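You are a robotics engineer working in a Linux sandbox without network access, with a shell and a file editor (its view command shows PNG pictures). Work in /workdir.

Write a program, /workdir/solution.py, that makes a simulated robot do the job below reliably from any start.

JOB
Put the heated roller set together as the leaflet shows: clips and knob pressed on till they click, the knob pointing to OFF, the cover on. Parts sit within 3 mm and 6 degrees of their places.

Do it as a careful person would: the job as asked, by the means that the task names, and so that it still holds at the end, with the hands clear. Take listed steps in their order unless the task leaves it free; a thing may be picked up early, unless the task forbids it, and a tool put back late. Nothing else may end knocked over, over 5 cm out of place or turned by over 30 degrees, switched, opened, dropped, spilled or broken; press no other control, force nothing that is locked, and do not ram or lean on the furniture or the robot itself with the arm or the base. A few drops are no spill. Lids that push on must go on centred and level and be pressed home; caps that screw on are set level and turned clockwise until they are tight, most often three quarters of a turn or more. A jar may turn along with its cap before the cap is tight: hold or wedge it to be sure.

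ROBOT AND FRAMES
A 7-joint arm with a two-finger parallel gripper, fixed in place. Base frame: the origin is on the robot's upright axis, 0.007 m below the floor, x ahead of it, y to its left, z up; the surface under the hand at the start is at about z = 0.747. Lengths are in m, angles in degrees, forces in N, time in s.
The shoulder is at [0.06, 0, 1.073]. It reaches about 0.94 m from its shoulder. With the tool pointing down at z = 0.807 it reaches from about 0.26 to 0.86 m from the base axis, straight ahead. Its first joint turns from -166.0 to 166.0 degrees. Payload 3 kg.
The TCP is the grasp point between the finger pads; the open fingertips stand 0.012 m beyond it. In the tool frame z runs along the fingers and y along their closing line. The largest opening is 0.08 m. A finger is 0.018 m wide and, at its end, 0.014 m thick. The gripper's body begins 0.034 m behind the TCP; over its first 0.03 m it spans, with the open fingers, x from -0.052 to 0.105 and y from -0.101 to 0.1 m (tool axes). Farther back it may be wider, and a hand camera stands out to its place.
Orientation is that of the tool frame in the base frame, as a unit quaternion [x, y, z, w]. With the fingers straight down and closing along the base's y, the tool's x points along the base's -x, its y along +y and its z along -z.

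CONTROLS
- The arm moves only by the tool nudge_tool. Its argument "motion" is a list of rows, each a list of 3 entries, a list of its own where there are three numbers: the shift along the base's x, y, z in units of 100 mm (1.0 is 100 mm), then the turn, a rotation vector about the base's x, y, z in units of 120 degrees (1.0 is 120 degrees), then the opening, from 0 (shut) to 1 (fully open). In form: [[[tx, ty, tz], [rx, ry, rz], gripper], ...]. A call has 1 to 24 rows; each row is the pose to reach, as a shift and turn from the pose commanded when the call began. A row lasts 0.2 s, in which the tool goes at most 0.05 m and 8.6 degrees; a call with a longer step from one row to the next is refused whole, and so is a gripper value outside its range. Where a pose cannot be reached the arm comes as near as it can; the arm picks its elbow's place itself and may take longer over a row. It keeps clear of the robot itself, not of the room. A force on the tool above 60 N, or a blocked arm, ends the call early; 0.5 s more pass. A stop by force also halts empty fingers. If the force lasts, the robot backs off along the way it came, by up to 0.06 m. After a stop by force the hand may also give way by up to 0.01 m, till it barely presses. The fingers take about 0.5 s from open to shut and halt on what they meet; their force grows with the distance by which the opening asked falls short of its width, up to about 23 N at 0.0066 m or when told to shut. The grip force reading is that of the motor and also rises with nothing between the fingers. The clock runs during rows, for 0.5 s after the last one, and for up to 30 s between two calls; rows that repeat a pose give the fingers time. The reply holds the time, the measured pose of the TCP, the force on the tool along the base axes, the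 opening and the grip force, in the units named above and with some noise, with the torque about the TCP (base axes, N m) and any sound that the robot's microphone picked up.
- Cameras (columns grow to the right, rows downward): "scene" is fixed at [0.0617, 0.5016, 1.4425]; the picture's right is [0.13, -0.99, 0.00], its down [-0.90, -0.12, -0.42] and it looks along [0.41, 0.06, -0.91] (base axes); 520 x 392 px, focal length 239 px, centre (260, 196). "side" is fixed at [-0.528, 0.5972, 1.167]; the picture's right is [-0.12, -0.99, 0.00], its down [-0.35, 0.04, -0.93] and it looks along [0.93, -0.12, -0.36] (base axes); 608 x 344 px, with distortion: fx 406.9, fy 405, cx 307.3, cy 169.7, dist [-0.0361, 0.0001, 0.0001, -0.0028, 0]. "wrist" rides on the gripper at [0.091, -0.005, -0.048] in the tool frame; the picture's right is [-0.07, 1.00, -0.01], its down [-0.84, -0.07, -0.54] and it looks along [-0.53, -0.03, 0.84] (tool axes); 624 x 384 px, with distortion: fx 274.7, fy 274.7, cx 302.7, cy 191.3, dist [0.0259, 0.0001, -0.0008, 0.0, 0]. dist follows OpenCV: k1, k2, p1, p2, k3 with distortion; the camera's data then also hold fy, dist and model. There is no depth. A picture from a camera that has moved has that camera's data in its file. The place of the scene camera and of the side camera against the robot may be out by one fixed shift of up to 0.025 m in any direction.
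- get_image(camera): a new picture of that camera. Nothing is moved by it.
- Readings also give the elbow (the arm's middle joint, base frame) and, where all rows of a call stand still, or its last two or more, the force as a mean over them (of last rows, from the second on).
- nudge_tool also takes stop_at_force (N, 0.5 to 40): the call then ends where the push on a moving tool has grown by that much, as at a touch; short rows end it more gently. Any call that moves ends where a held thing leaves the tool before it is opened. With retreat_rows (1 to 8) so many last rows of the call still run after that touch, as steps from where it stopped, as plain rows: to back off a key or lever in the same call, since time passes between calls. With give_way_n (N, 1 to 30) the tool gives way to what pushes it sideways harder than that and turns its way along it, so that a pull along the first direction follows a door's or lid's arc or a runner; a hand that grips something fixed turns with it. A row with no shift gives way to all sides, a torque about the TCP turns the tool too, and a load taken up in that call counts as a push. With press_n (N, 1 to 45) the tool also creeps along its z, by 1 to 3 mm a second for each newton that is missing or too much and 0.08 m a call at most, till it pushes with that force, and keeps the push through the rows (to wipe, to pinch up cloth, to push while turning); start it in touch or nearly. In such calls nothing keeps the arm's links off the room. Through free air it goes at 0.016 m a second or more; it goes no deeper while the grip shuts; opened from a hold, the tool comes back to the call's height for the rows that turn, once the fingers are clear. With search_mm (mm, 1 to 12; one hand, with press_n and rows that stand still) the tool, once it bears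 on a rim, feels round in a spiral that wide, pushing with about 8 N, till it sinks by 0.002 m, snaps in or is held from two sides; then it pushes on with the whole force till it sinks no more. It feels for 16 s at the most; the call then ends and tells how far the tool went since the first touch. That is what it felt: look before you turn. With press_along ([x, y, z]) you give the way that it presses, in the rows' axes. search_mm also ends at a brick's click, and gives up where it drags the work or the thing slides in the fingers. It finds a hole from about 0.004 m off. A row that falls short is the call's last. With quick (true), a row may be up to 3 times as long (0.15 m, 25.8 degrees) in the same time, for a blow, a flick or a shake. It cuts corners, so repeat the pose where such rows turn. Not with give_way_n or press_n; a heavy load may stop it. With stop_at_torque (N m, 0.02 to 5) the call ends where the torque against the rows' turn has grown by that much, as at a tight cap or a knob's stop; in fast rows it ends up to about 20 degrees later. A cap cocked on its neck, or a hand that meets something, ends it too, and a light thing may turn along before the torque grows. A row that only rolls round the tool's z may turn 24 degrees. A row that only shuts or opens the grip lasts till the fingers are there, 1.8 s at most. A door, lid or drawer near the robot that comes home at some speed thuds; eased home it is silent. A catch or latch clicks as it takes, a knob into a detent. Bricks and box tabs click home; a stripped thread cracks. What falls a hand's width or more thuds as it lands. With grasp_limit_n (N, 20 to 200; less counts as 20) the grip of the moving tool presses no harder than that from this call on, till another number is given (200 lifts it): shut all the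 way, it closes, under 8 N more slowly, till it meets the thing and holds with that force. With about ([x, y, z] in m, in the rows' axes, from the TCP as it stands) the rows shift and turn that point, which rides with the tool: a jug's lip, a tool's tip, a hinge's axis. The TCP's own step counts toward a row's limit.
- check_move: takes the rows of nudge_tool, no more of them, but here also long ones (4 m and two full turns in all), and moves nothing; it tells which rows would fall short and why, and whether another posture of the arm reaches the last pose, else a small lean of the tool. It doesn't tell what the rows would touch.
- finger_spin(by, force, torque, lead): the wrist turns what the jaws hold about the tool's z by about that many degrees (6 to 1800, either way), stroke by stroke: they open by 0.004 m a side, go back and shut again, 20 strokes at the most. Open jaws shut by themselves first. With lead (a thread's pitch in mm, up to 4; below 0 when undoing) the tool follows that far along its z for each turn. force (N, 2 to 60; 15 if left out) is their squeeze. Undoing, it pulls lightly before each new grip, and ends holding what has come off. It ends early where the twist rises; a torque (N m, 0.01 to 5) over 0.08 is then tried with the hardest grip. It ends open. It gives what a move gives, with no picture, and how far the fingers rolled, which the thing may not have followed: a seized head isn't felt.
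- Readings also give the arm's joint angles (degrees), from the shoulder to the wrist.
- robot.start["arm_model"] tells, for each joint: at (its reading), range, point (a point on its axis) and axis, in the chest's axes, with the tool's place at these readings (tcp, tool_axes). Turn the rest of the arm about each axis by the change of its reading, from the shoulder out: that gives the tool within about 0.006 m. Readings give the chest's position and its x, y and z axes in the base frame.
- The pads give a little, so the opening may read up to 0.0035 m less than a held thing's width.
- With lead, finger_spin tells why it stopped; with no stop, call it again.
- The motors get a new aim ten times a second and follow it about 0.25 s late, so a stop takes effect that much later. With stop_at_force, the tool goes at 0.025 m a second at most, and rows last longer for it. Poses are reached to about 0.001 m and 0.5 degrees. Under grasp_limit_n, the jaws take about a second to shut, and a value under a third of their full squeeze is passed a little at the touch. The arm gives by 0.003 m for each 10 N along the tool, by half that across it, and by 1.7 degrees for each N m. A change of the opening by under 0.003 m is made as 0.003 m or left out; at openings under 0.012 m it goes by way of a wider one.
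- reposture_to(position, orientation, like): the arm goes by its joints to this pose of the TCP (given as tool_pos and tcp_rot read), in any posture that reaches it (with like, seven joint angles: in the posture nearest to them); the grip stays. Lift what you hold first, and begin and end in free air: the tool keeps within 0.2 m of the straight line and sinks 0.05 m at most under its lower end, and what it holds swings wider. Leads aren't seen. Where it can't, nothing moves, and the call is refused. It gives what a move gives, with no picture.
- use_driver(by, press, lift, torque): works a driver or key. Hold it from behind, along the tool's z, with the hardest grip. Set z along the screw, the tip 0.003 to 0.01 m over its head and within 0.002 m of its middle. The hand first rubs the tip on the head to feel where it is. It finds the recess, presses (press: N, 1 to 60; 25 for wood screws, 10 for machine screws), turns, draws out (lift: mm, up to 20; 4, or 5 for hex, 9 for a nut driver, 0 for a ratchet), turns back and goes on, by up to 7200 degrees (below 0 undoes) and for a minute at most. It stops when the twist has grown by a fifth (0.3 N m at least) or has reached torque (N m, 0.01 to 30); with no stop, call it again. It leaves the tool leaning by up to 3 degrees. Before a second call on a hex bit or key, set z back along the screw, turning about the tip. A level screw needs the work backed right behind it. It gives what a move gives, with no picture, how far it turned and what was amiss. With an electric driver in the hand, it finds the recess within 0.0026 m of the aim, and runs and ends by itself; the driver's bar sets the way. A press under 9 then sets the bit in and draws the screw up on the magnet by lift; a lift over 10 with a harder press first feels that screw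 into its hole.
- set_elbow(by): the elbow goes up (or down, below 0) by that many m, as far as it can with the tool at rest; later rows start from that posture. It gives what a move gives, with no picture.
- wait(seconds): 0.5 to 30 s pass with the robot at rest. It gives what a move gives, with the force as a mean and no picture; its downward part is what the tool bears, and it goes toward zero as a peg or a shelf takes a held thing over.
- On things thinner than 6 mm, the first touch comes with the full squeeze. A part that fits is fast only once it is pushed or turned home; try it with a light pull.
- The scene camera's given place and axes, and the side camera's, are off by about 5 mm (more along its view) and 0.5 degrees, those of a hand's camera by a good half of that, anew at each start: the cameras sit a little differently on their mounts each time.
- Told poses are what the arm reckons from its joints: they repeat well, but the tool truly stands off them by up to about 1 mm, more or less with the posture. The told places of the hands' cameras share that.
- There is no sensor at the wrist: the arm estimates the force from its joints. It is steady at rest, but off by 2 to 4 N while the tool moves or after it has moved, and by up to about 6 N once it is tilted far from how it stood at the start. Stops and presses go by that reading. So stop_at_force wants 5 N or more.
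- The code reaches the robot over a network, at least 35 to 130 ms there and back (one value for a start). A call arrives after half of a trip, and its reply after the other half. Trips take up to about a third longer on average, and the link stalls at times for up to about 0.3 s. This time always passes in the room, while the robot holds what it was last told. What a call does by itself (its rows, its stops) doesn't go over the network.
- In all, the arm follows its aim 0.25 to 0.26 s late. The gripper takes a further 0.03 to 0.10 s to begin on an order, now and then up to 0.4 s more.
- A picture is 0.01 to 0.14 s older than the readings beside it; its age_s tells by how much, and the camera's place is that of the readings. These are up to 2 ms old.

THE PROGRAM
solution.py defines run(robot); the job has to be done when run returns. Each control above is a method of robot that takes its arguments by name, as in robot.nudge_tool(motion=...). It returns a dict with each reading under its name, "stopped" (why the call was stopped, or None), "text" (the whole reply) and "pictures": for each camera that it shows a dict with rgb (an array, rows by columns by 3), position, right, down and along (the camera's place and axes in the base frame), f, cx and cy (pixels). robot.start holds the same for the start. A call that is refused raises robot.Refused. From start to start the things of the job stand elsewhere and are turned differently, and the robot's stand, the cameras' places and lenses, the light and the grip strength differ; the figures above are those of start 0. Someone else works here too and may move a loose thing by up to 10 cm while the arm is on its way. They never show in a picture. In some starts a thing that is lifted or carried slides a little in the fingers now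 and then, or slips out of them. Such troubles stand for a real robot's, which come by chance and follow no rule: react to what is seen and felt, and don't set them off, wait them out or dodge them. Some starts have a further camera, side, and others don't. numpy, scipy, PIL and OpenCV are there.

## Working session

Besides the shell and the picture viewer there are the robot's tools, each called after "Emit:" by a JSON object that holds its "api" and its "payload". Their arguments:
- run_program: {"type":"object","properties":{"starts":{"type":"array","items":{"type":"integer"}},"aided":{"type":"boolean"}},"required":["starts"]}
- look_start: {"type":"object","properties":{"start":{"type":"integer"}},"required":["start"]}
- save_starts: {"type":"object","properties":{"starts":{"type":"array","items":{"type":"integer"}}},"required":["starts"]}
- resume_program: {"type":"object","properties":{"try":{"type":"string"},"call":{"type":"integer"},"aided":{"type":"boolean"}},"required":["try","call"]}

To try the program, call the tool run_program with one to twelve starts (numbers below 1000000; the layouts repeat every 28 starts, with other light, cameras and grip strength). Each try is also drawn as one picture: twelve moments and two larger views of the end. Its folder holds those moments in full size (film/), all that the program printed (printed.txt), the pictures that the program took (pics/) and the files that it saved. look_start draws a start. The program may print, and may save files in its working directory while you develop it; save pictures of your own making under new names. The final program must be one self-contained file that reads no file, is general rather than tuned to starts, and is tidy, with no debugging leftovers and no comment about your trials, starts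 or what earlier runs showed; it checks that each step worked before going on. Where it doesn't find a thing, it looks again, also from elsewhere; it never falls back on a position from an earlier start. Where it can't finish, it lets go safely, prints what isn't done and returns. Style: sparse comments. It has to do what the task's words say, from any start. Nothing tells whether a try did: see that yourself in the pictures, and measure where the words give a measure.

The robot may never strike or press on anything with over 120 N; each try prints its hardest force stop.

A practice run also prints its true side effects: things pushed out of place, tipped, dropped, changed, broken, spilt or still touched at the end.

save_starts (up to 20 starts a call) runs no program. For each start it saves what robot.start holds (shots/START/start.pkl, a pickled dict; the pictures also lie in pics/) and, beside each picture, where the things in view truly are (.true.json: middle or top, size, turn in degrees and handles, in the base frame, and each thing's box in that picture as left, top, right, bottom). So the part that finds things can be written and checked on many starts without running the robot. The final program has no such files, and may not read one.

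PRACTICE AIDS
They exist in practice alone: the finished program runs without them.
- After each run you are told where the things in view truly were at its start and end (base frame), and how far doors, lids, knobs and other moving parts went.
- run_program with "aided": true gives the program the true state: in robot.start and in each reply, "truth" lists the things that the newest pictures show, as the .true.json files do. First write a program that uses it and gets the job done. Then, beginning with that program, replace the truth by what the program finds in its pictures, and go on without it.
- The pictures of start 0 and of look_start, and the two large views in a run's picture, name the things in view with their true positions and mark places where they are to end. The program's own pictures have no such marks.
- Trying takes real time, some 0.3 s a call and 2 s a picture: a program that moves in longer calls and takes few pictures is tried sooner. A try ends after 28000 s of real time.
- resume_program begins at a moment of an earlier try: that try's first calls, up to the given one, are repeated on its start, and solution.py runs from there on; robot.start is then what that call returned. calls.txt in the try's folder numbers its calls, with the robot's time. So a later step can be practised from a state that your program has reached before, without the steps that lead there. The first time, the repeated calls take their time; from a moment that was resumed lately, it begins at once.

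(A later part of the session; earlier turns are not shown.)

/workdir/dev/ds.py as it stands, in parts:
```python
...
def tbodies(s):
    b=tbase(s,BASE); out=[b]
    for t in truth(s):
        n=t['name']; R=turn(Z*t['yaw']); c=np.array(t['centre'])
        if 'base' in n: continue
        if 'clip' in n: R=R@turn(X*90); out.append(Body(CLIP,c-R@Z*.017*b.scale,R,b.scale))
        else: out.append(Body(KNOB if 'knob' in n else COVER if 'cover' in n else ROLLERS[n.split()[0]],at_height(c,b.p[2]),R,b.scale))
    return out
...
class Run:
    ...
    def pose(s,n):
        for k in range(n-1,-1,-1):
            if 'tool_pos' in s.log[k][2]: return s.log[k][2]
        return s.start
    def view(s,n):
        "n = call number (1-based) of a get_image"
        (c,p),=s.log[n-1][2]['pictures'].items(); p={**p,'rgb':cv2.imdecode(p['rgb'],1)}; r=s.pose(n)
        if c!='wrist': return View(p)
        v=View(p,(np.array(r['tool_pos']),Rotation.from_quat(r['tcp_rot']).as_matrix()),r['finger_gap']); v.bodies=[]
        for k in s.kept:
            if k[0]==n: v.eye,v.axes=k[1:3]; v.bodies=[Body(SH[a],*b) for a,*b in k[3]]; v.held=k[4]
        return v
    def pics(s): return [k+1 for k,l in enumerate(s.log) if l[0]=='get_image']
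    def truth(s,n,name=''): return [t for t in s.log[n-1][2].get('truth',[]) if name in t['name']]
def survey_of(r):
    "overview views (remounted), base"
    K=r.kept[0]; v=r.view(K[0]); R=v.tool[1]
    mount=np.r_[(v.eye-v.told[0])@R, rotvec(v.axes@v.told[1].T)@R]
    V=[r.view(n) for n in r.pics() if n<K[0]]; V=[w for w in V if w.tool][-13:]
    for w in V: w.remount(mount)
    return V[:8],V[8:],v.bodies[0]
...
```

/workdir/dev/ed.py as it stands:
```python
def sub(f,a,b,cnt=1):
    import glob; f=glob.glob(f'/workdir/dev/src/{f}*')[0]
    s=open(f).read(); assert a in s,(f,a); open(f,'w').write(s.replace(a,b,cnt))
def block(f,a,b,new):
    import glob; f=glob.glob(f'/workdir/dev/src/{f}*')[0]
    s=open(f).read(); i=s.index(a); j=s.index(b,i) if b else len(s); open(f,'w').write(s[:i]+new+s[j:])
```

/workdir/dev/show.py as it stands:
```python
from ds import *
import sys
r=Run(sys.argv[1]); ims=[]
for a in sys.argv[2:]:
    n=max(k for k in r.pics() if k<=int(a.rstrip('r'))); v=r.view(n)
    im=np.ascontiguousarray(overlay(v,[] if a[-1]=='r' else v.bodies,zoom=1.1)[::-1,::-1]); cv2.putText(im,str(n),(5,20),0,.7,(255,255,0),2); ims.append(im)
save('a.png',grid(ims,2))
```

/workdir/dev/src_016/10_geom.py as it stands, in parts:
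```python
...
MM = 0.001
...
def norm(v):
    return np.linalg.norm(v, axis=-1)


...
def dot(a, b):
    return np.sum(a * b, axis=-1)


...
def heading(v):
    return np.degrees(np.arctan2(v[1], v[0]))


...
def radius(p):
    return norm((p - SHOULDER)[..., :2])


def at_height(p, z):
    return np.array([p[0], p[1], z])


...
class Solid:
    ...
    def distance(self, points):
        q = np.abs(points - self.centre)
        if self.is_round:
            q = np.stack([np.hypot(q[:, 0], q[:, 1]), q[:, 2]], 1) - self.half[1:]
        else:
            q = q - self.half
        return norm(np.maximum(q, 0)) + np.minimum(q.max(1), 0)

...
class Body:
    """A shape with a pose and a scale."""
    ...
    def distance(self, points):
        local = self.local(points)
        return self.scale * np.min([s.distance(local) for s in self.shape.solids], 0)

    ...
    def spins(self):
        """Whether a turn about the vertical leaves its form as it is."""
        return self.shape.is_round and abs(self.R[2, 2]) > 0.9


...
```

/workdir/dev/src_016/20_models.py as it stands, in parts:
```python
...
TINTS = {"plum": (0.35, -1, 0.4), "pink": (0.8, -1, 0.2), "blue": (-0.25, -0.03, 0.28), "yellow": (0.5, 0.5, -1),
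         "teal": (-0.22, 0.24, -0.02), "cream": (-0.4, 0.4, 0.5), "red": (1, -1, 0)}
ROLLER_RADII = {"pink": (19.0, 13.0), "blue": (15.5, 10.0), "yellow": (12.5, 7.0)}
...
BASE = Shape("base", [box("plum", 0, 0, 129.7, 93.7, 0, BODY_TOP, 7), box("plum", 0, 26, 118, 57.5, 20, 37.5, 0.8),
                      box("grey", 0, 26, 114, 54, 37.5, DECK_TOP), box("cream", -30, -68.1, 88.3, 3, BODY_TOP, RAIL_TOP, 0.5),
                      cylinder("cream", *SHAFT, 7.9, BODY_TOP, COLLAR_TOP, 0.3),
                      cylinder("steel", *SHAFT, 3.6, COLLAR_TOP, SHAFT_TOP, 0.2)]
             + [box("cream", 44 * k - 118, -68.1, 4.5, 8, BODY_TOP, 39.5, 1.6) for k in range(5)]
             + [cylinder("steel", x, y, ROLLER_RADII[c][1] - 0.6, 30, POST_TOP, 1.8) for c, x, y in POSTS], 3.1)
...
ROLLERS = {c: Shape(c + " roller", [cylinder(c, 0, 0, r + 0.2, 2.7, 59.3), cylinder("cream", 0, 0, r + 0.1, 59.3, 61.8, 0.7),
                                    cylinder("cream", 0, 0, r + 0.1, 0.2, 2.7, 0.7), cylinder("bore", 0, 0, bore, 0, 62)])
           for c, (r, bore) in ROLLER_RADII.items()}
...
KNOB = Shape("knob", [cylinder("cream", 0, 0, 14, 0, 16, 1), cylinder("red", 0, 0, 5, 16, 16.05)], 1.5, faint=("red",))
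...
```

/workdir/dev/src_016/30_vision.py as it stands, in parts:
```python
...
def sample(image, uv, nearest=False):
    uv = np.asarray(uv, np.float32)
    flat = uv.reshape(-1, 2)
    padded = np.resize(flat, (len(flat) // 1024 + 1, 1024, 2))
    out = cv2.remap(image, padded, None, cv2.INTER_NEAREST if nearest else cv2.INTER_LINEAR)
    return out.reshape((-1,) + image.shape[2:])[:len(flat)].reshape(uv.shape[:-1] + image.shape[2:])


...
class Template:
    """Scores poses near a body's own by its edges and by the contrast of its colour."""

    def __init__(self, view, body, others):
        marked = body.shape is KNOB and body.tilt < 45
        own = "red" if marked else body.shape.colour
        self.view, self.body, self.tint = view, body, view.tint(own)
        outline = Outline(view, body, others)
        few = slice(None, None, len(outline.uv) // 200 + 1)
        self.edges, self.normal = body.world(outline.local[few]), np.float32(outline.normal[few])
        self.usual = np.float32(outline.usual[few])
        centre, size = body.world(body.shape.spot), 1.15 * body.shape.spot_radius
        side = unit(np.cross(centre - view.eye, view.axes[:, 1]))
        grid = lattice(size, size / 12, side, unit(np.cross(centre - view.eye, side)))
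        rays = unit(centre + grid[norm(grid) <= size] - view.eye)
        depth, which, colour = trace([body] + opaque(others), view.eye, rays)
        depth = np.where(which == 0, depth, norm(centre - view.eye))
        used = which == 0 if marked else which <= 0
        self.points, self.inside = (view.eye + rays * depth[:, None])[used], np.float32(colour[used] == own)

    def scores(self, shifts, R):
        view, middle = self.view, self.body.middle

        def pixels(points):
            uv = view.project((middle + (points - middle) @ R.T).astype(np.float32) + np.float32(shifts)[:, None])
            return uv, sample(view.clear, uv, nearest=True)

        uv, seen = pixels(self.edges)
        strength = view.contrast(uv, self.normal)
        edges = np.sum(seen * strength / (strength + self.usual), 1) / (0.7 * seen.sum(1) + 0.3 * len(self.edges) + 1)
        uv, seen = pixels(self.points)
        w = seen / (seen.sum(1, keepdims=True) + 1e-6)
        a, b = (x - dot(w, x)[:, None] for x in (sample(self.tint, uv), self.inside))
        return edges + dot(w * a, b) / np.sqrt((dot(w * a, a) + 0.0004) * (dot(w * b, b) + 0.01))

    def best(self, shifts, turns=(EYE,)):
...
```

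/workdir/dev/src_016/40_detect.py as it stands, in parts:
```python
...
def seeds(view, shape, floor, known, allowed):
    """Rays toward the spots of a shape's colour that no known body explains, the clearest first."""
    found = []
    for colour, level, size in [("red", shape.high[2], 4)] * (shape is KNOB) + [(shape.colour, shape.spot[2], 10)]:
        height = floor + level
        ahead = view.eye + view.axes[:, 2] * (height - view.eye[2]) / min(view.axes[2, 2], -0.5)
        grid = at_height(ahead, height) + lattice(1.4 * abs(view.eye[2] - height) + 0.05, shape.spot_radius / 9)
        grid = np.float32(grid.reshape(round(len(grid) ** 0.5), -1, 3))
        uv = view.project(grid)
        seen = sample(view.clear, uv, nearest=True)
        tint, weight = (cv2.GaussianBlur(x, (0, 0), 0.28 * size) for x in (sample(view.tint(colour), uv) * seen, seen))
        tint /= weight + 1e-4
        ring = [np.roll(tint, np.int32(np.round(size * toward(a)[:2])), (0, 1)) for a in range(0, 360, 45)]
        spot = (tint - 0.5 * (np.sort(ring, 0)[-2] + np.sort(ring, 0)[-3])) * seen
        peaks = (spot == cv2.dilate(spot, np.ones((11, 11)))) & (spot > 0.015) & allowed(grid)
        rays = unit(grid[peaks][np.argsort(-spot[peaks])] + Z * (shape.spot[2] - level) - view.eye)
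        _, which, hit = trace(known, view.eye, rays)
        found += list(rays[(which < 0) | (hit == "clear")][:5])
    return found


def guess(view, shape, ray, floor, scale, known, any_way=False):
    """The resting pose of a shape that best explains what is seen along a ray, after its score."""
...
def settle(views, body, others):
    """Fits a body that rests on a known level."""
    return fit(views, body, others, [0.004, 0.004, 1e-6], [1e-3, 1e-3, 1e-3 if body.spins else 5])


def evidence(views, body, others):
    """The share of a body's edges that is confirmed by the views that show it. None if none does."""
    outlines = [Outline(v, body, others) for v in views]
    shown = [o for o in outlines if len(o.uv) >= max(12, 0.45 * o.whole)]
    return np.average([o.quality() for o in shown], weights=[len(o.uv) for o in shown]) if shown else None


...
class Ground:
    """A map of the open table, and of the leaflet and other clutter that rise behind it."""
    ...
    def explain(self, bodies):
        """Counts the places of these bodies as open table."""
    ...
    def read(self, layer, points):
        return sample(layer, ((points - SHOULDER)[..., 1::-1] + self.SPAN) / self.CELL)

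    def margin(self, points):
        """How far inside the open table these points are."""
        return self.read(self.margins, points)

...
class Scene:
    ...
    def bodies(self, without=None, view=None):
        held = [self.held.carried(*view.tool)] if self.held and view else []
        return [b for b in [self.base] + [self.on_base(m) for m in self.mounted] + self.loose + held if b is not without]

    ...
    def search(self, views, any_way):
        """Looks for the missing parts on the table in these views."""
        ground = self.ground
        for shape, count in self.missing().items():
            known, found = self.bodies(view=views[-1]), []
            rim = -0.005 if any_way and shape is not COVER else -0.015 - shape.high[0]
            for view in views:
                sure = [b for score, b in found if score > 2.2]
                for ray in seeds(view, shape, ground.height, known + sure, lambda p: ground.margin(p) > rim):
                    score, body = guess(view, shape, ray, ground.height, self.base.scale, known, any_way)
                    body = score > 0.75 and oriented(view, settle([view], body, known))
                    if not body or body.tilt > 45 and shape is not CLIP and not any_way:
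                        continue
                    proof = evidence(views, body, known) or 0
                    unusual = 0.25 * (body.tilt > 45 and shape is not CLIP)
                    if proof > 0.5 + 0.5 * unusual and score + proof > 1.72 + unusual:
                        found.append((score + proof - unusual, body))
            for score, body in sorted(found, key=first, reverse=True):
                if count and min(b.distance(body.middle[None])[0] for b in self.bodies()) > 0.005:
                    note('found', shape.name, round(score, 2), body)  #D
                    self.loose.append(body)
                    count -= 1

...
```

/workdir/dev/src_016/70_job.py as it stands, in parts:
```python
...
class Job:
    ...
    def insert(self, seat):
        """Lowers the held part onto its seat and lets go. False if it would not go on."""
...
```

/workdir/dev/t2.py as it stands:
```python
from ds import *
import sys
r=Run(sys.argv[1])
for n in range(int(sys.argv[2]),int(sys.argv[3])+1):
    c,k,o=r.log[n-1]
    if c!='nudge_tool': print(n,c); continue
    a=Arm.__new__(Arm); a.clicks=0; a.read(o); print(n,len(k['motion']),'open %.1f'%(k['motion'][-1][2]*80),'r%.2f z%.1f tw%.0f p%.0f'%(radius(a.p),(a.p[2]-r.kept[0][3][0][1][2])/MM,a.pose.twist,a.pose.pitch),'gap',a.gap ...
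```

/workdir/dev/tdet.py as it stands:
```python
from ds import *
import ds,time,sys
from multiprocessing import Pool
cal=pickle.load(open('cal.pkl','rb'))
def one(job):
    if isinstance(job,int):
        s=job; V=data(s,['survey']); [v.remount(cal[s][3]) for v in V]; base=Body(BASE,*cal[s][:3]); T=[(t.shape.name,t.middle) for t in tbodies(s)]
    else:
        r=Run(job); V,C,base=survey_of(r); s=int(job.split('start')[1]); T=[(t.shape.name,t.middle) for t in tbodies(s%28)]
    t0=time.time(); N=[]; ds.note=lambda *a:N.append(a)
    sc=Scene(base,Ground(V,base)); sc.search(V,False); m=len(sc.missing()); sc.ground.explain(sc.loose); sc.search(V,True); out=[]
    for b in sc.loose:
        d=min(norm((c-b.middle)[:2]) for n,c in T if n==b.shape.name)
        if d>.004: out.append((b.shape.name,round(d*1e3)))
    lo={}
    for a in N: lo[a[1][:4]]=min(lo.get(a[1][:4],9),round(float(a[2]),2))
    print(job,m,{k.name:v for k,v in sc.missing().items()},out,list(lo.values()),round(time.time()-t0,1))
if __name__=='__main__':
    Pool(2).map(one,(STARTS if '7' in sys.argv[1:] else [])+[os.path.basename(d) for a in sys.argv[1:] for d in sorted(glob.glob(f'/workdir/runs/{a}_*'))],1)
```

```bash
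cd /workdir/dev; ls ../runs/016_start55; python - <<'E'
from ds import *
r=Run('016_start55')
for n in [491,494,500,502,509,517,525,533,550,553,560,568,577]:
    k=max(p for p in r.pics() if p<=n)
    T=r.truth(k)
    v=r.view(k)
    print(k,'est base',np.round(v.bodies[0].p,4) if v.bodies else None, round(heading(v.bodies[0].R[:,0]),1) if v.bodies else None)
    for t in T:
        if 'base' in t['name'] or 'cover' in t['name']: print('   ',{a:b for a,b in t.items() if a in('name','centre','yaw','size','foot_top_z','tilt')})
    if v.bodies and v.held: print('    held est',np.round(v.bodies[-1].middle,4),round(heading(v.bodies[-1].R[:,0]),1))
E
python show.py 016_start55 500 509 553 577
```

```text
calls.txt
film
film.png
log.pkl
notes.txt
pics
printed.txt
solution.py
491 est base [0.551 0.338 0.74 ] -42.3
    {'name': 'plum roller base', 'centre': [0.551, 0.338, 0.78], 'size': [0.249, 0.18, 0.076], 'yaw': -42.0, 'tilt': 0, 'foot_top_z': [0.742, 0.818]}
    {'name': 'clear roller cover', 'centre': [0.76, 0.052, 0.79], 'size': [0.235, 0.12, 0.096], 'yaw': 20.0, 'tilt': 0, 'foot_top_z': [0.742, 0.838]}
494 est base [0.551 0.338 0.74 ] -42.3
    {'name': 'plum roller base', 'centre': [0.551, 0.338, 0.78], 'size': [0.249, 0.18, 0.076], 'yaw': -42.0, 'tilt': 0, 'foot_top_z': [0.742, 0.818]}
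    {'name': 'clear roller cover', 'centre': [0.76, 0.052, 0.79], 'size': [0.235, 0.12, 0.096], 'yaw': 20.0, 'tilt': 0, 'foot_top_z': [0.742, 0.838]}
500 est base [0.551 0.337 0.74 ] -42.2
    {'name': 'plum roller base', 'centre': [0.551, 0.338, 0.78], 'size': [0.249, 0.18, 0.076], 'yaw': -42.0, 'tilt': 0, 'foot_top_z': [0.742, 0.818]}
    {'name': 'clear roller cover', 'centre': [0.568, 0.358, 0.901], 'size': [0.235, 0.12, 0.096], 'yaw': 138.0, 'tilt': 0, 'foot_top_z': [0.852, 0.95]}
    held est [0.568 0.357 0.906] 137.5
502 est base [0.551 0.337 0.74 ] -42.2
    {'name': 'plum roller base', 'centre': [0.551, 0.338, 0.78], 'size': [0.249, 0.18, 0.076], 'yaw': -42.0, 'tilt': 0, 'foot_top_z': [0.742, 0.818]}
    {'name': 'clear roller cover', 'centre': [0.568, 0.355, 0.886], 'size': [0.235, 0.12, 0.096], 'yaw': 138.0, 'tilt': 0, 'foot_top_z': [0.838, 0.935]}
    held est [0.568 0.355 0.892] 138.1
509 est base [0.551 0.337 0.74 ] -42.2
    {'name': 'plum roller base', 'centre': [0.551, 0.338, 0.78], 'size': [0.249, 0.18, 0.076], 'yaw': -42.0, 'tilt': 0, 'foot_top_z': [0.742, 0.818]}
    {'name': 'clear roller cover', 'centre': [0.567, 0.355, 0.887], 'size': [0.235, 0.12, 0.096], 'yaw': 138.0, 'tilt': 0, 'foot_top_z': [0.838, 0.935]}
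    held est [0.568 0.355 0.892] 137.8
517 est base [0.55  0.336 0.74 ] -42.3
    {'name': 'plum roller base', 'centre': [0.55, 0.337, 0.78], 'size': [0.249, 0.18, 0.076], 'yaw': -42.0, 'tilt': 0, 'foot_top_z': [0.742, 0.818]}
    {'name': 'clear roller cover', 'centre': [0.566, 0.353, 0.887], 'size': [0.235, 0.12, 0.096], 'yaw': 138.0, 'tilt': 1, 'foot_top_z': [0.838, 0.936]}
    held est [0.566 0.352 0.892] 137.5
525 est base [0.55  0.337 0.74 ] -42.3
    {'name': 'plum roller base', 'centre': [0.55, 0.337, 0.78], 'size': [0.249, 0.18, 0.076], 'yaw': -42.0, 'tilt': 0, 'foot_top_z': [0.742, 0.818]}
    {'name': 'clear roller cover', 'centre': [0.565, 0.354, 0.887], 'size': [0.235, 0.12, 0.096], 'yaw': 138.0, 'tilt': 1, 'foot_top_z': [0.838, 0.935]}
    held est [0.565 0.353 0.891] 137.9
533 est base [0.546 0.34  0.74 ] -44.8
    {'name': 'plum roller base', 'centre': [0.546, 0.34, 0.78], 'size': [0.249, 0.18, 0.076], 'yaw': -45.0, 'tilt': 0, 'foot_top_z': [0.742, 0.818]}
    {'name': 'clear roller cover', 'centre': [0.564, 0.355, 0.887], 'size': [0.235, 0.12, 0.096], 'yaw': 135.0, 'tilt': 0, 'foot_top_z': [0.839, 0.935]}
    held est [0.565 0.354 0.891] 135.0
545 est base [0.546 0.34  0.74 ] -44.8
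    {'name': 'plum roller base', 'centre': [0.546, 0.34, 0.78], 'size': [0.249, 0.18, 0.076], 'yaw': -45.0, 'tilt': 0, 'foot_top_z': [0.742, 0.818]}
    {'name': 'clear roller cover', 'centre': [0.281, 0.61, 0.79], 'size': [0.235, 0.12, 0.096], 'yaw': 100.0, 'tilt': 0, 'foot_top_z': [0.742, 0.838]}
553 est base [0.546 0.34  0.74 ] -44.8
    {'name': 'plum roller base', 'centre': [0.546, 0.34, 0.78], 'size': [0.249, 0.18, 0.076], 'yaw': -45.0, 'tilt': 0, 'foot_top_z': [0.742, 0.818]}
    {'name': 'clear roller cover', 'centre': [0.564, 0.358, 0.888], 'size': [0.235, 0.12, 0.096], 'yaw': 135.0, 'tilt': 0, 'foot_top_z': [0.84, 0.936]}
    held est [0.564 0.357 0.893] 135.3
560 est base [0.546 0.34  0.74 ] -44.7
    {'name': 'plum roller base', 'centre': [0.546, 0.34, 0.78], 'size': [0.249, 0.18, 0.076], 'yaw': -45.0, 'tilt': 0, 'foot_top_z': [0.742, 0.818]}
    {'name': 'clear roller cover', 'centre': [0.563, 0.358, 0.887], 'size': [0.235, 0.12, 0.096], 'yaw': 135.0, 'tilt': 0, 'foot_top_z': [0.838, 0.935]}
    held est [0.563 0.358 0.891] 135.4
568 est base [0.545 0.338 0.74 ] -44.3
    {'name': 'plum roller base', 'centre': [0.546, 0.339, 0.78], 'size': [0.249, 0.18, 0.076], 'yaw': -44.0, 'tilt': 0, 'foot_top_z': [0.742, 0.818]}
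    {'name': 'clear roller cover', 'centre': [0.563, 0.355, 0.888], 'size': [0.235, 0.12, 0.096], 'yaw': 136.0, 'tilt': 1, 'foot_top_z': [0.839, 0.936]}
    held est [0.563 0.355 0.892] 135.8
577 est base [0.538 0.336 0.74 ] -47.8
    {'name': 'plum roller base', 'centre': [0.538, 0.336, 0.78], 'size': [0.249, 0.18, 0.076], 'yaw': -48.0, 'tilt': 0, 'foot_top_z': [0.742, 0.818]}
    {'name': 'clear roller cover', 'centre': [0.556, 0.353, 0.819], 'size': [0.235, 0.12, 0.096], 'yaw': 132.0, 'tilt': 0, 'foot_top_z': [0.771, 0.866]}
```

View /workdir/tmp/a.png

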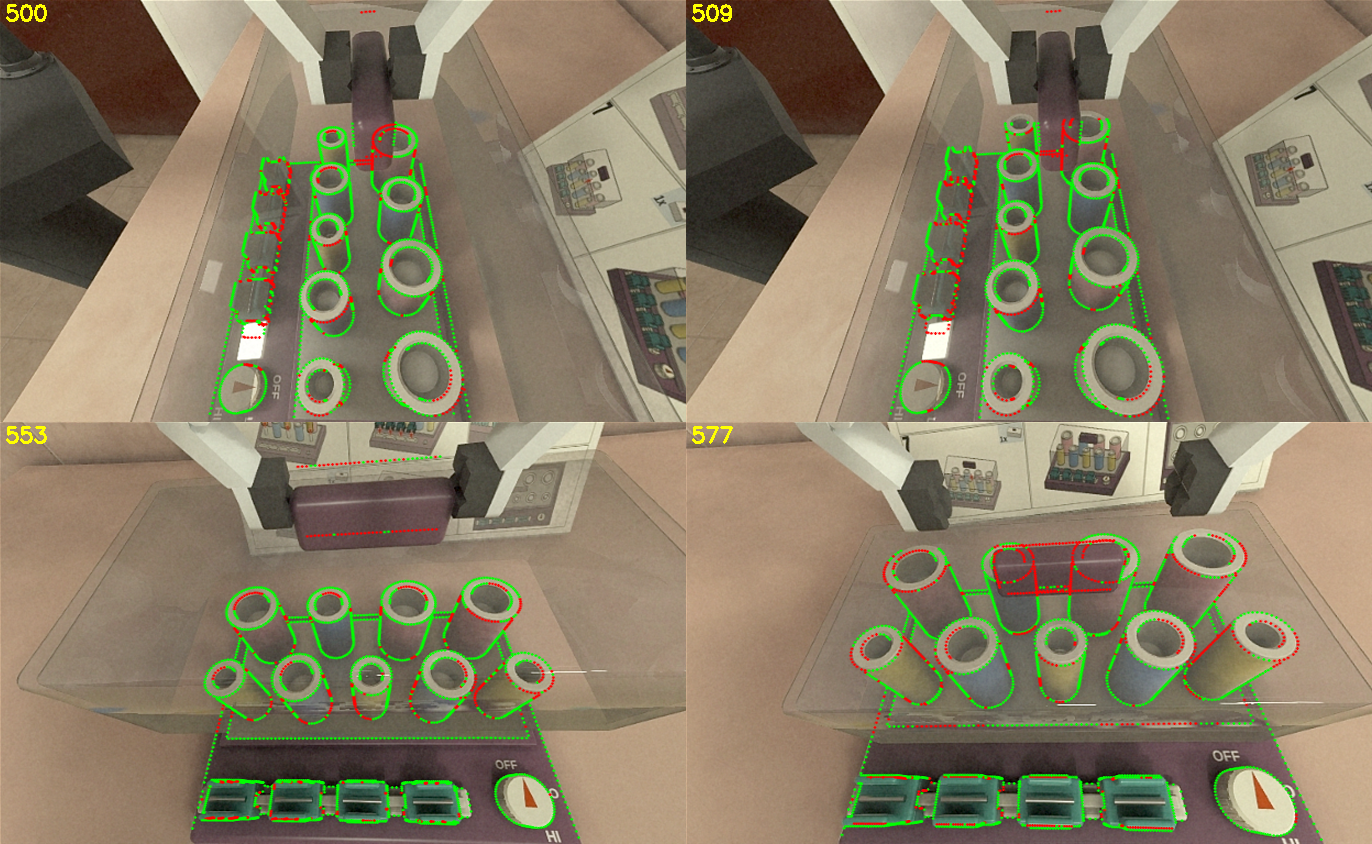

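```bash
cd /workdir/dev; cat theld.py; cat > tcov.py <<'E'
from ds import *
import ds,sys
for d in sorted(glob.glob('/workdir/runs/01[3-9]_*')+glob.glob('/workdir/runs/02*')):
    name=os.path.basename(d)
    try: r=Run(name)
    except Exception: continue
    dz=None
    for K in r.kept:
        tb=r.truth(K[0],'base')
        if tb: dz=tb[0]['foot_top_z'][0]-K[3][0][1][2]
        if K[4] and K[3][-1][0]=='cover':
            v=r.view(K[0]); t=r.truth(K[0],'cover')
            if not t: continue
            b=v.bodies[-1]
            print(name,K[0],'wide' if abs(b.R[:,0]@v.tool[1][:,1])>.7 else 'slim',np.round((np.array(t[0]['centre'])-b.middle)@v.tool[1]/MM,1),t[0]['tilt'],round(dz/MM,1))
E
python tcov.py
```

```text
from ds import *
import sys
for name in [d for a in sys.argv[1:] for d in sorted(glob.glob(f'/workdir/runs/{a}_*'))]:
    r=Run(os.path.basename(name)); L=open(name+'/notes.txt').read().split('\n'); S={int(l.split()[0]) for l in L if 'SLID' in l}
    H={int(l.split()[0]):l for l in L if ' held [' in l}
    for K in r.kept:
        if not K[4]: continue
        nm,p,R,s=K[3][-1]; b=Body(SH[nm],p,R,s); T=r.truth(K[0],nm.split()[0])
        if not T: continue
        t=min(T,key=lambda t:norm(t['centre']-b.middle)); g=r.pose(K[0]); Rt=Rotation.from_quat(g['tcp_rot']).as_matrix()
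        e=(b.middle-t['centre'])@Rt/MM; dt=min(abs(b.tilt-t.get('tilt',0)),abs(180-b.tilt-t.get('tilt',0)))
        if K[0] in S or norm(e)>3.2 or dt>5: print(os.path.basename(name),K[0],nm,'SLID' if K[0] in S else '',e.round(1),'tilt %.0f/%.0f'%(b.tilt,t.get('tilt',0)),H[K[0]].split('held')[1] if K[0] in S else '')
013_start12 448 wide [ 0.7 -0.5 -5.9] 0 -0.1
013_start12 452 wide [-1.1  0.5 -3.4] 4 -0.1
013_start12 465 wide [-0.3 -0.8 -3.6] 0 -0.1
013_start12 467 wide [-0.8 -1.  -4.1] 0 -0.1
013_start16 347 wide [ 0.9 -0.3 -2.6] 0 -0.8
013_start16 361 wide [ 1.2  0.7 -3. ] 1 -0.8
013_start16 375 wide [ 0.6  0.2 -2.2] 0 -0.8
013_start16 389 wide [-0.1  0.4  0.7] 0 -0.8
013_start16 403 wide [ 1.1 -0.3 -2.7] 0 -0.8
013_start16 418 wide [ 1.1 -0.5 -2.8] 0 -0.8
013_start16 432 wide [ 1.1  0.3 -2.5] 0 -0.8
013_start16 446 wide [ 1.2 -0.3 -2.7] 0 -0.8
013_start16 460 wide [ 0.5  0.3 -2.1] 0 -0.8
013_start16 474 wide [ 0.9  0.1 -2.9] 0 -0.8
013_start16 488 wide [ 1.1 -0.1 -2.9] 1 -0.8
013_start16 502 wide [ 0.4 -0.  -2.4] 0 -0.8
013_start16 516 wide [ 0.6 -0.1 -2.9] 0 -0.8
013_start16 530 wide [ 0.7 -0.6 -3.1] 0 -0.8
013_start16 544 wide [ 1.3 -0.6 -2.4] 1 -0.8
013_start16 558 wide [-0.5 -0.2  0.6] 0 -0.8
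013_start16 572 wide [ 1.3 -0.5 -3.1] 0 -0.8
013_start16 586 wide [ 1.2 -0.6 -2. ] 0 -0.8
013_start16 600 wide [ 0.7  0.6 -2.5] 1 -0.8
013_start16 614 wide [ 1.3 -0.5 -3. ] 1 -0.8
013_start2 962 wide [0.3 0.1 0.2] 0 -0.1
013_start2 980 wide [ 0.8 -0.4 -2.8] 0 -0.1
013_start2 982 wide [ 0.7  0.3 -3.8] 0 -0.1
013_start24 550 wide [ 0.9  0.2 -0.2] 0 -0.3
013_start24 563 wide [ 0.5  0.  -3.2] 0 -0.3
013_start24 565 wide [ 0.1 -0.1 -3.2] 1 -0.3
014_start0 458 slim [-1.1 -0.3  0.2] 0 -0.3
014_start0 460 slim [-1.5 -0.7  0.6] 0 -0.3
014_start1 422 wide [-3.2  1.   0.4] 1 0.4
014_start1 424 wide [-3.3  1.2  0.6] 2 0.4
014_start10 630 wide [-3.4  0.3  1.5] 0 0.4
014_start10 632 wide [-3.5  1.5  1.3] 2 0.4
014_start11 436 wide [-3.6  1.1  0.4] 0 1.0
014_start11 438 wide [-3.2  0.6  0.4] 1 1.0
014_start14 492 wide [-2.6  0.4  0.7] 0 0.2
014_start14 494 wide [-3.3  0.7  0.4] 1 0.2
014_start15 427 wide [ 9.8 -0.5 -9.3] 1 0.2
014_start15 443 wide [-0.8  0.2  0.7] 0 0.2
014_start15 445 wide [-1.1 -0.4 -0. ] 0 0.2
014_start16 441 wide [-1.5 -0.6  0.4] 0 -0.0
014_start16 443 wide [-1.5 -0.1  0.4] 0 -0.0
014_start6 400 wide [ 0.2 -0.5  0.5] 0 -0.8
014_start6 402 wide [-0.4  0.3  0.7] 0 -0.8
014_start7 441 wide [-1.3  0.1  0.1] 0 0.0
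014_start7 443 wide [-1.7  0.1 -0.8] 0 0.0
014_start9 485 slim [-1.4 -1.2 -0.9] 1 1.0
014_start9 487 slim [-1.5 -0.7 -1.2] 1 1.0
015_start4 82 wide [-2.4 -0.2  0.5] 0 0.5
015_start4 84 wide [-2.8 -0.1  0.3] 1 0.5
016_start31 412 slim [-1.2  0.1 -0.1] 0 0.3
016_start31 414 slim [-1.3 -0.5 -0.3] 0 0.3
016_start36 461 slim [-0.9  0.3  1.8] 1 -1.0
016_start36 463 slim [-0.8 -0.9  1.2] 1 -1.0
016_start41 430 wide [-0.7  0.2 -0.9] 0 0.8
016_start41 432 wide [-0.9 -0.5 -0.6] 0 0.8
016_start45 483 slim [-0.8 -0.6  0.1] 0 -0.2
016_start45 485 slim [-0.6 -0.7  0.9] 0 -0.2
016_start46 428 wide [-0.5 -0.2 -0.3] 0 0.4
016_start46 430 wide [0.2 0.3 0.1] 0 0.4
016_start47 425 wide [ 0.3  0.5 -0.7] 0 0.4
016_start47 427 wide [-0.4  0.2 -0.3] 0 0.4
016_start49 417 slim [-0.9  0.7 -0.5] 0 0.3
016_start49 419 slim [-0.8 -0.3  0. ] 1 0.3
016_start50 450 slim [-0.7 -0.1  0.9] 0 -0.3
016_start50 452 slim [-0.5  0.4  1.3] 0 -0.3
016_start51 450 wide [-0.1 -0.1  0.3] 0 0.0
016_start51 452 wide [ 0.1 -0.7 -0.2] 0 0.0
016_start54 445 wide [-0.7  0.6 -0.4] 0 1.4
016_start54 447 wide [-0.5  0.4 -0.9] 0 1.4
016_start55 500 slim [-0.4 -0.3  5.3] 0 1.9
016_start55 502 slim [-0.2 -0.3  5.6] 0 1.9
016_start55 509 slim [-0.5  0.2  5. ] 0 1.9
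016_start55 517 slim [-0.4 -0.3  4.9] 1 1.9
016_start55 525 slim [-0.9 -0.4  4.4] 1 1.9
016_start55 533 slim [-1.   0.1  4.5] 0 1.9
016_start55 537 slim [-0.9 -0.9  4. ] 1 1.9
016_start55 551 wide [-0.2 -1.   4.3] 0 1.9
016_start55 553 wide [-0.7  0.   4.8] 0 1.9
016_start55 560 wide [-0.2 -0.   4.1] 0 1.9
016_start55 568 wide [ 0.1 -0.3  3.7] 1 1.9
```

```bash
cd /workdir/dev; python theld.py 016 014 | cut -c1-170; python t2.py 016_start55 495 505;  python t2.py 016_start55 546 553
```

```text
016_start31 90 blue roller SLID [ 1.8 -0.3 -2.5] tilt 2/0  [0.1 -0.0 -1.1] -0.7 [0.1 -0.1 -2.8] -2.5 [0.69, 0.73, 0.82] 1.6
016_start31 92 blue roller  [ 1.6 -0.1 -2.8] tilt 0/2 
016_start36 403 clip SLID [ 1.  -0.  -1.7] tilt 0/0  [1.2 0.2 2.2] 0.2 [0.7 0.2 2.6] -1.4 [0.66, 0.96, 0.96] 2.5
016_start55 39 pink roller  [-0.1  0.9  3.1] tilt 0/1 
016_start55 186 yellow roller SLID [-1.1  0.1  1. ] tilt 9/171  [1.3 0.3 3.2] 3.2 [-0.3 0.2 5.9] 4.2 [0.51, 0.96, 0.87] 3.5
016_start55 267 clip SLID [-2.6  0.9  3.9] tilt 7/14  [-1.9 -0.1 2.1] 1.8 [-0.0 -0.0 3.2] 6.1 [0.09, 0.4, 0.94] 2.7
016_start55 326 clip SLID [-3.1  0.4  3.6] tilt 7/13  [-2.6 -0.0 2.7] 2.4 [-0.9 -0.0 3.2] 5.7 [0.06, 0.49, 0.94] 2.3
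016_start55 485 knob SLID [-0.7  0.6  2.4] tilt 0/0  [-1.3 -0.2 -0.7] 0.6 [0.3 -0.2 -1.7] 2.8 [0.17, 1.0, 1.0] 1.3
016_start55 500 cover  [ 0.4  0.3 -5.3] tilt 0/0 
016_start55 502 cover  [ 0.2  0.3 -5.6] tilt 0/0 
016_start55 509 cover  [ 0.5 -0.2 -5. ] tilt 0/0 
016_start55 517 cover  [ 0.4  0.3 -4.9] tilt 1/1 
016_start55 525 cover  [ 0.9  0.4 -4.4] tilt 0/1 
016_start55 533 cover  [ 1.  -0.1 -4.5] tilt 0/0 
016_start55 537 cover  [ 0.9  0.9 -4. ] tilt 0/1 
016_start55 551 cover  [ 0.2  1.  -4.3] tilt 0/0 
016_start55 553 cover  [ 0.7 -0.  -4.8] tilt 0/0 
016_start55 560 cover  [ 0.2  0.  -4.1] tilt 0/0 
016_start55 568 cover  [-0.1  0.3 -3.7] tilt 1/1 
014_start0 374 clip SLID [-0.7  0.7  1.1] tilt 10/13  [-0.8 0.3 0.8] -0.1 [-0.9 -0.1 2.4] 2.4 [0.49, 0.51, 0.99] 1.7
014_start1 422 cover SLID [ 3.2 -1.  -0.4] tilt 2/1  [4.8 0.0 -1.6] 1.9 [5.1 0.0 -1.7] 2.1 [0.54, 1.0, 1.0] 3.2
014_start1 424 cover  [ 3.3 -1.2 -0.6] tilt 0/2 
014_start10 630 cover SLID [ 3.4 -0.3 -1.5] tilt 2/0  [4.6 -0.1 -1.3] 1.8 [9.6 -0.0 -1.4] 5.5 [0.64, 0.99, 0.96] 3.2
014_start10 632 cover  [ 3.5 -1.5 -1.3] tilt 0/2 
014_start11 248 clip SLID [-1.6 -0.9  3.4] tilt 9/13  [-0.2 0.1 -0.4] 0.5 [-1.3 -0.1 2.7] 3.9 [0.18, 0.61, 0.84] 1.6
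014_start11 436 cover SLID [ 3.6 -1.1 -0.4] tilt 1/0  [2.7 0.0 -1.3] 1 [-2.8 0.0 -1.9] -3.2 [0.51, 1.0, 1.0] 1.7
014_start11 438 cover  [ 3.2 -0.6 -0.4] tilt 0/1 
014_start14 492 cover SLID [ 2.6 -0.4 -0.7] tilt 1/0  [3.6 0.1 -0.9] 1.4 [3.9 0.1 -0.9] 1.5 [0.7, 1.0, 1.0] 2.7
014_start14 494 cover  [ 3.3 -0.7 -0.4] tilt 0/1 
014_start15 427 cover SLID [-9.8  0.5  9.3] tilt 3/1  [0.000 0.000 0.000] 0 [-12.8 -0.0 11.3] -2.3 [0.0, 0.0, 1.0] 8.9
014_start16 192 clip  [-4.1 -0.6  1.3] tilt 90/90 
014_start16 247 clip  [-4.4 -0.3  0.9] tilt 90/90 
014_start16 262 clip SLID [-2.1  0.6  2.9] tilt 7/13  [0.1 -0.0 1.1] 3.1 [-1.2 -0.0 3.9] 6.1 [0.14, 0.3, 0.8] 2.7
014_start16 307 clip SLID [-2.2 -0.3  2.4] tilt 7/13  [-1.5 0.1 1.6] 2.4 [-1.4 0.1 3.5] 5.8 [0.05, 0.28, 0.78] 2.3
014_start4 212 clip SLID [-0.9 -0.2  2.4] tilt 8/13  [-0.3 -0.1 2.4] 4.5 [-0.7 -0.1 2.5] 4.4 [0.06, 0.97, 0.96] 1.9
014_start4 225 clip SLID [-0.6  0.1 -0.1] tilt 0/0  [-0.9 -0.1 2.4] -0.4 [-1.5 -0.2 2.9] -0.5 [0.52, 0.9, 0.92] 1.8
014_start4 312 clip SLID [-0.8  0.5  2.1] tilt 9/13  [-0.1 0.1 2.7] 4.6 [-0.4 0.1 2.8] 4.6 [0.38, 0.97, 0.97] 2.2
014_start4 328 clip SLID [-0.6 -0.1 -0.2] tilt 1/1  [-0.2 -0.2 3.1] -1.3 [-0.8 -0.2 3.5] -1.6 [0.41, 0.76, 0.71] 2.9
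014_start4 375 clip SLID [-0.5  0.2  1.7] tilt 9/13  [-0.9 -0.0 2.8] 4.2 [-1.4 -0.0 3.1] 4.1 [0.33, 0.95, 0.95] 2
014_start5 219 clip SLID [-0.6 -0.1  0.3] tilt 12/12  [-0.2 0.0 -0.3] 0.2 [2.1 -0.1 4.8] 0.8 [0.09, 0.14, 0.91] 5.2
014_start6 193 clip SLID [-1.   0.1  1.1] tilt 8/13  [-0.0 0.0 1.1] 1.7 [-0.4 0.0 3.1] 4.5 [0.71, 0.45, 0.96] 2.5
014_start6 239 clip SLID [-1.4 -0.3  1.6] tilt 7/13  [-2.9 -0.2 2.9] 1.6 [-0.9 0.0 3.4] 5.3 [0.34, 0.51, 0.93] 2.5
014_start6 282 clip SLID [-1.4  0.5  1.5] tilt 8/13  [-2.5 -0.1 3.1] 2.5 [-1.0 0.0 3.5] 5.2 [0.42, 0.48, 0.97] 2.5
014_start6 326 clip SLID [-1.5 -0.3  1.1] tilt 8/13  [-2.7 -0.1 2.6] 1 [-0.4 0.0 3.0] 4.9 [0.58, 0.46, 0.95] 2.4
014_start7 216 clip SLID [-1.6  0.6  2.2] tilt 8/13  [-0.4 0.1 1.6] 2.7 [-1.0 0.1 3.8] 5.3 [0.45, 0.39, 0.86] 2.8
014_start7 265 clip SLID [-1.8  0.5  2.5] tilt 8/13  [-2.0 0.2 2.3] 1.8 [-1.2 -0.2 3.5] 4.8 [0.22, 0.28, 0.78] 2.4
495 1 open 28.8 r0.70 z128.5 tw16 p-0 gap 0.029 [-1.2 -0.2  0.2] 
496 8 open 28.8 r0.70 z92.6 tw16 p0 gap 0.029 [-0.8  0.4  0.6] 
497 2 open 0.0 r0.70 z92.6 tw15 p0 gap 0.0132 [-1.5  0.1  0.6] 
498 6 open 0.0 r0.70 z210.2 tw16 p0 gap 0.0132 [-0.9  0.  -3.7] 
499 19 open 0.0 r0.62 z210.9 tw102 p1 gap 0.0132 [-1.8  0.7 -3.8] 
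500 get_image
501 2 open 0.0 r0.62 z196.2 tw103 p0 gap 0.0132 [-1.2 -0.4 -3.4] 
502 get_image
503 1 open 0.0 r0.62 z196.0 tw103 p0 gap 0.0132 [-0.5  0.2 -4. ] 
504 19 open 0.0 r0.62 z128.4 tw103 p0 gap 0.0132 [-1.2 -1.2 -0.8] : the force on the tool changed by as much 
505 1 open 0.0 r0.62 z128.6 tw103 p1 gap 0.0132 [-0.6 -0.8 -2.2] 
546 1 open 72.2 r0.65 z128.6 tw-60 p0 gap 0.0719 [-1.3 -0.1  0.4] 
547 8 open 72.2 r0.65 z92.2 tw-60 p-0 gap 0.0719 [-0.4 -0.1  0.1] 
548 2 open 0.0 r0.65 z92.4 tw-60 p-0 gap 0.0571 [-1.2 -0.2 -0.2] 
549 6 open 0.0 r0.65 z211.1 tw-60 p-0 gap 0.0571 [-1.9  0.6 -4.2] 
550 16 open 0.0 r0.62 z209.7 tw10 p-0 gap 0.0571 [-1.5  0.7 -4.5] 
551 get_image
552 2 open 0.0 r0.62 z197.2 tw10 p-0 gap 0.0571 [-0.5  0.6 -3.4] 
553 get_image
```

```bash
cd /workdir/dev; cat > tdrop.py <<'E'
from ds import *
import sys
for d in [d for a in sys.argv[1:] for d in sorted(glob.glob(f'/workdir/runs/{a}_*'))]:
    name=os.path.basename(d); L=open(d+'/notes.txt').read().split('\n')
    D=[(int(l.split()[0]),l.split()[2]) for l in L if 'slipped out' in l]
    if not D: continue
    r=Run(name); out=[]
    for n,w in D:
        g=max(int(l.split()[0]) for l in L if ' gripped ' in l and int(l.split()[0])<n)
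        a,b=np.array(r.pose(g)['tool_pos']),np.array(r.pose(n)['tool_pos'])
        K=max((K for K in r.kept if K[0]<n),key=first); base=Body(BASE,*K[3][0][1:])
        out.append('%s h%.0f v%.0f b%.0f'%(w[:4],norm((a-b)[:2])/MM,(b-a)[2]/MM,base.distance(at_height(b,base.p[2]+.01)[None])[0]/MM))
    print(name,'; '.join(out))
E
python tdrop.py 013 014 016; python - <<'E'
import sys; sys.path.insert(0,'/workdir/dev')
from ds import *
R=[(round(float(radius(b.middle)),3),s,b.shape.name) for s in range(100) for b in tbodies(s)]
print(sorted(R)[-8:], sorted(R)[:3])
E
```

```text
013_start2 yell h1 v71 b60; yell h0 v70 b58; knob h0 v114 b119; knob h122 v118 b110
013_start24 pink h0 v118 b84; pink h0 v91 b112; yell h111 v118 b162
013_start8 clip h470 v72 b137
014_start0 clip h1 v116 b127
014_start10 blue h308 v118 b14; clip h61 v8 b126
014_start14 blue h217 v118 b42; blue h1 v119 b198
014_start4 knob h85 v118 b98
014_start5 yell h1 v81 b156; clip h1 v71 b45; clip h9 v121 b140; clip h0 v117 b270; knob h81 v118 b33; knob h121 v119 b182
014_start7 blue h146 v118 b7
016_start36 clip h67 v118 b56
016_start45 blue h1 v118 b90; cove h0 v66 b301
016_start50 blue h1 v75 b276
016_start51 clip h1 v76 b153; clip h60 v118 b76
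016_start55 yell h132 v118 b103; yell h0 v66 b159; clip h1 v80 b96; clip h95 v118 b191
[(0.887, 2, 'cover'), (0.887, 30, 'cover'), (0.887, 58, 'cover'), (0.887, 86, 'cover'), (0.891, 92, 'blue roller'), (0.892, 8, 'blue roller'), (0.892, 36, 'blue roller'), (0.892, 64, 'blue roller')] [(0.326, 26, 'blue roller'), (0.326, 54, 'blue roller'), (0.326, 82, 'blue roller')]
```

```bash
cd /workdir/dev; diff -rq src src_016; python - <<'E'
from ed import *
sub('20','''"cream": (-0.4, 0.4, 0.5), "red": (1, -1, 0)}''','''"cream": (-0.4, 0.4, 0.5), "red": (1, -1, 0), "bore": (-0.1, -0.1, -0.1)}''')
sub('40','''    found = []
    for colour, level, size in [("red", shape.high[2], 4)] * (shape is KNOB) + [(shape.colour, shape.spot[2], 10)]:
''','''    found = []
    marks = [(s.colour, shape.high[2], 4 if shape is KNOB else 3) for s in shape.solids if s.colour in ("red", "bore")]
    for colour, level, size in marks + [(shape.colour, shape.spot[2], 10)]:
''')
sub('30','''        marked = body.shape is KNOB and body.tilt < 45
        own = "red" if marked else body.shape.colour
        self.view, self.body, self.tint = view, body, view.tint(own)
''','''        marked = body.shape is KNOB and body.tilt < 45
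        own = ["red"] if marked else [body.shape.colour] + ["cream"] * (body.shape in ROLLERS.values() and body.spins)
        self.view, self.body = view, body
''')
sub('30','''        self.points, self.inside = (view.eye + rays * depth[:, None])[used], np.float32(colour[used] == own)
''','''        self.points = (view.eye + rays * depth[:, None])[used]
        self.cues = [(view.tint(c), np.float32(colour[used] == c)) for c in own]
''')
sub('30','''        a, b = (x - dot(w, x)[:, None] for x in (sample(self.tint, uv), self.inside))
        return edges + dot(w * a, b) / np.sqrt((dot(w * a, a) + 0.0004) * (dot(w * b, b) + 0.01))
''','''        likeness = []
        for tint, inside in self.cues:
            a, b = (x - dot(w, x)[:, None] for x in (sample(tint, uv), inside))
            likeness.append(dot(w * a, b) / np.sqrt((dot(w * a, a) + 0.0004) * (dot(w * b, b) + 0.01)))
        return edges + np.max(likeness, 0)
''')
sub('30','by the contrast of its colour."""','by the contrast of its most striking colour."""')
sub('40','''lambda p: ground.margin(p) > rim):''','''
                                 lambda p: (ground.margin(p) > rim) & (radius(p) < 0.95)):''')
sub('40','''known + sure, 
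''','''known + sure,
''')
E
timeout 570 python tdet.py 016 014
```

```text
multiprocessing.pool.RemoteTraceback: 
"""
Traceback (most recent call last):
  File "/workdir/dev/tdet.py", line 11, in one
    sc=Scene(base,Ground(V,base)); sc.search(V,False); m=len(sc.missing()); sc.ground.explain(sc.loose); sc.search(V,True); out=[]
                                   ~~~~~~~~~^^^^^^^^^
  File "<string>", line 728, in search
  File "<string>", line 584, in guess
  File "<string>", line 454, in __init__
TypeError: can't multiply sequence by non-int of type 'numpy.bool'
"""

The above exception was the direct cause of the following exception:

Traceback (most recent call last):
  File "/workdir/dev/tdet.py", line 19, in <module>
    Pool(2).map(one,(STARTS if '7' in sys.argv[1:] else [])+[os.path.basename(d) for a in sys.argv[1:] for d in sorted(glob.glob(f'/workdir/runs/{a}_*'))],1)
    ~~~~~~~~~~~^^^^^^^^^^^^^^^^^^^^^^^^^^^^^^^^^^^^^^^^^^^^^^^^^^^^^^^^^^^^^^^^^^^^^^^^^^^^^^^^^^^^^^^^^^^^^^^^^^^^^^^^^^^^^^^^^^^^^^^^^^^^^^^^^^^^^^^^^^^^^^
TypeError: can't multiply sequence by non-int of type 'numpy.bool'
```

```bash
cd /workdir/dev; python - <<'E'
from ed import *
sub('10','return self.shape.is_round and abs(self.R[2, 2]) > 0.9','return self.shape.is_round and bool(abs(self.R[2, 2]) > 0.9)')
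E
timeout 570 python tdet.py 016 014
```

```text
016_start31 0 {} [] [2.5, 2.31, 2.6, 2.44, 2.38, 2.33] 23.3
016_start41 0 {} [] [2.62, 2.46, 2.56, 2.58, 2.39, 2.25] 22.3
016_start46 0 {} [] [2.47, 2.47, 2.5, 2.52, 2.3, 2.31] 22.5
016_start49 0 {} [] [2.64, 2.46, 2.25, 2.27, 2.24, 2.26] 21.7
016_start51 0 {} [] [2.35, 2.29, 2.22, 2.61, 2.34, 2.25] 21.9
016_start54 0 {} [] [2.51, 2.34, 2.43, 2.25, 2.17, 2.16] 22.1
014_start0 0 {} [] [2.4, 2.52, 2.41, 2.56, 2.35, 2.23] 21.8
014_start10 0 {} [] [2.52, 2.53, 2.29, 2.52, 2.3, 2.29] 28.3
014_start11 0 {} [] [2.51, 2.38, 2.36, 2.56, 2.19, 2.25] 27.8
014_start16 0 {} [] [2.45, 2.27, 2.44, 2.3, 2.17, 2.15] 26.4
014_start5 0 {} [] [2.69, 2.39, 2.43, 2.59, 2.48, 2.17] 26.9
014_start6 0 {} [] [2.47, 2.4, 2.44, 2.45, 2.29, 2.23] 25.6
014_start9 0 {} [] [2.57, 2.42, 2.53, 2.44, 2.21, 2.23] 20.6
016_start36 0 {} [] [2.36, 2.45, 2.43, 2.21, 2.31, 2.14] 27.3
016_start45 0 {} [] [2.66, 2.35, 2.35, 2.61, 2.48, 2.23] 26.0
016_start47 0 {} [] [2.53, 2.49, 2.4, 2.57, 2.57, 2.25] 26.6
016_start50 0 {} [] [2.49, 2.4, 2.53, 2.58, 2.44, 2.21] 20.6
016_start53 0 {} [] [2.56, 2.47, 2.55, 2.52, 2.16, 2.31] 25.5
016_start55 0 {} [] [2.59, 2.47, 2.23, 2.49, 2.4, 2.27] 29.7
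014_start1 0 {} [] [2.64, 2.48, 2.53, 2.37, 2.32, 2.46] 31.5
014_start14 0 {} [] [2.49, 2.48, 2.33, 2.27, 2.38, 2.33] 24.7
014_start15 0 {} [] [2.63, 2.47, 2.54, 2.59, 2.28, 2.21] 25.7
014_start4 0 {} [] [2.38, 2.36, 2.2, 2.53, 2.22, 2.26] 33.4
014_start7 0 {} [] [2.53, 2.35, 2.33, 2.34, 2.41, 2.21] 25.9
```

```bash
cd /workdir/dev; cat > tfalse.py <<'E'
from ds import *
import ds,time,sys
from multiprocessing import Pool
def one(job):
    r=Run(job); V,C,base=survey_of(r); s=int(job.split('start')[1]); T=[(t.shape.name,t.middle) for t in tbodies(s%28)]
    g=Ground(V,base); g.explain(r.view(r.kept[0][0]).bodies); out=[]
    for shape in ROLLERS.values():
        best=(0,); 
        for view in V:
            for ray in seeds(view,shape,g.height,[base],lambda p:(g.margin(p)>-.005)&(radius(p)<.95)):
                score,body=guess(view,shape,ray,g.height,base.scale,[base],False)
                if score<.75: continue
                body=settle([view],body,[base]); d,n=min((norm((c-body.middle)[:2]),n) for n,c in T)
                if d<.01 and n==shape.name: continue
                proof=evidence([view],body,[base]) or 0
                if proof>.5: best=max(best,(round(float(score+proof),2),round(float(proof),2),n[:4],round(d*1e3),round(float(norm(body.p-view.eye)),2)))
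        out.append(best)
    print(job,out)
if __name__=='__main__':
    Pool(2).map(one,[os.path.basename(d) for a in sys.argv[1:] for d in sorted(glob.glob(f'/workdir/runs/{a}_*'))],1)
E
timeout 570 python tfalse.py 016
```

```text
016_start36 [(1.68, 0.66, 'blue', 4, 0.57), (1.92, 0.52, 'clip', 2, 0.46), (1.72, 0.72, 'blue', 3, 0.57)]
016_start45 [(1.52, 0.56, 'blue', 3, 0.48), (1.86, 0.59, 'clip', 2, 0.44), (1.61, 0.65, 'blue', 3, 0.54)]
016_start47 [(1.75, 0.75, 'blue', 5, 0.44), (1.74, 0.53, 'clip', 3, 0.43), (1.51, 0.63, 'blue', 3, 0.44)]
016_start50 [(1.82, 0.79, 'blue', 4, 0.51), (1.7, 0.53, 'clip', 1, 0.42), (1.78, 0.58, 'clip', 6, 0.41)]
016_start53 [(1.64, 0.55, 'blue', 4, 0.42), (2.03, 0.7, 'pink', 5, 0.56), (1.7, 0.7, 'blue', 4, 0.57)]
016_start54 [(1.48, 0.62, 'blue', 2, 0.59), (1.74, 0.52, 'clip', 3, 0.44), (1.49, 0.63, 'blue', 6, 0.59)]
```

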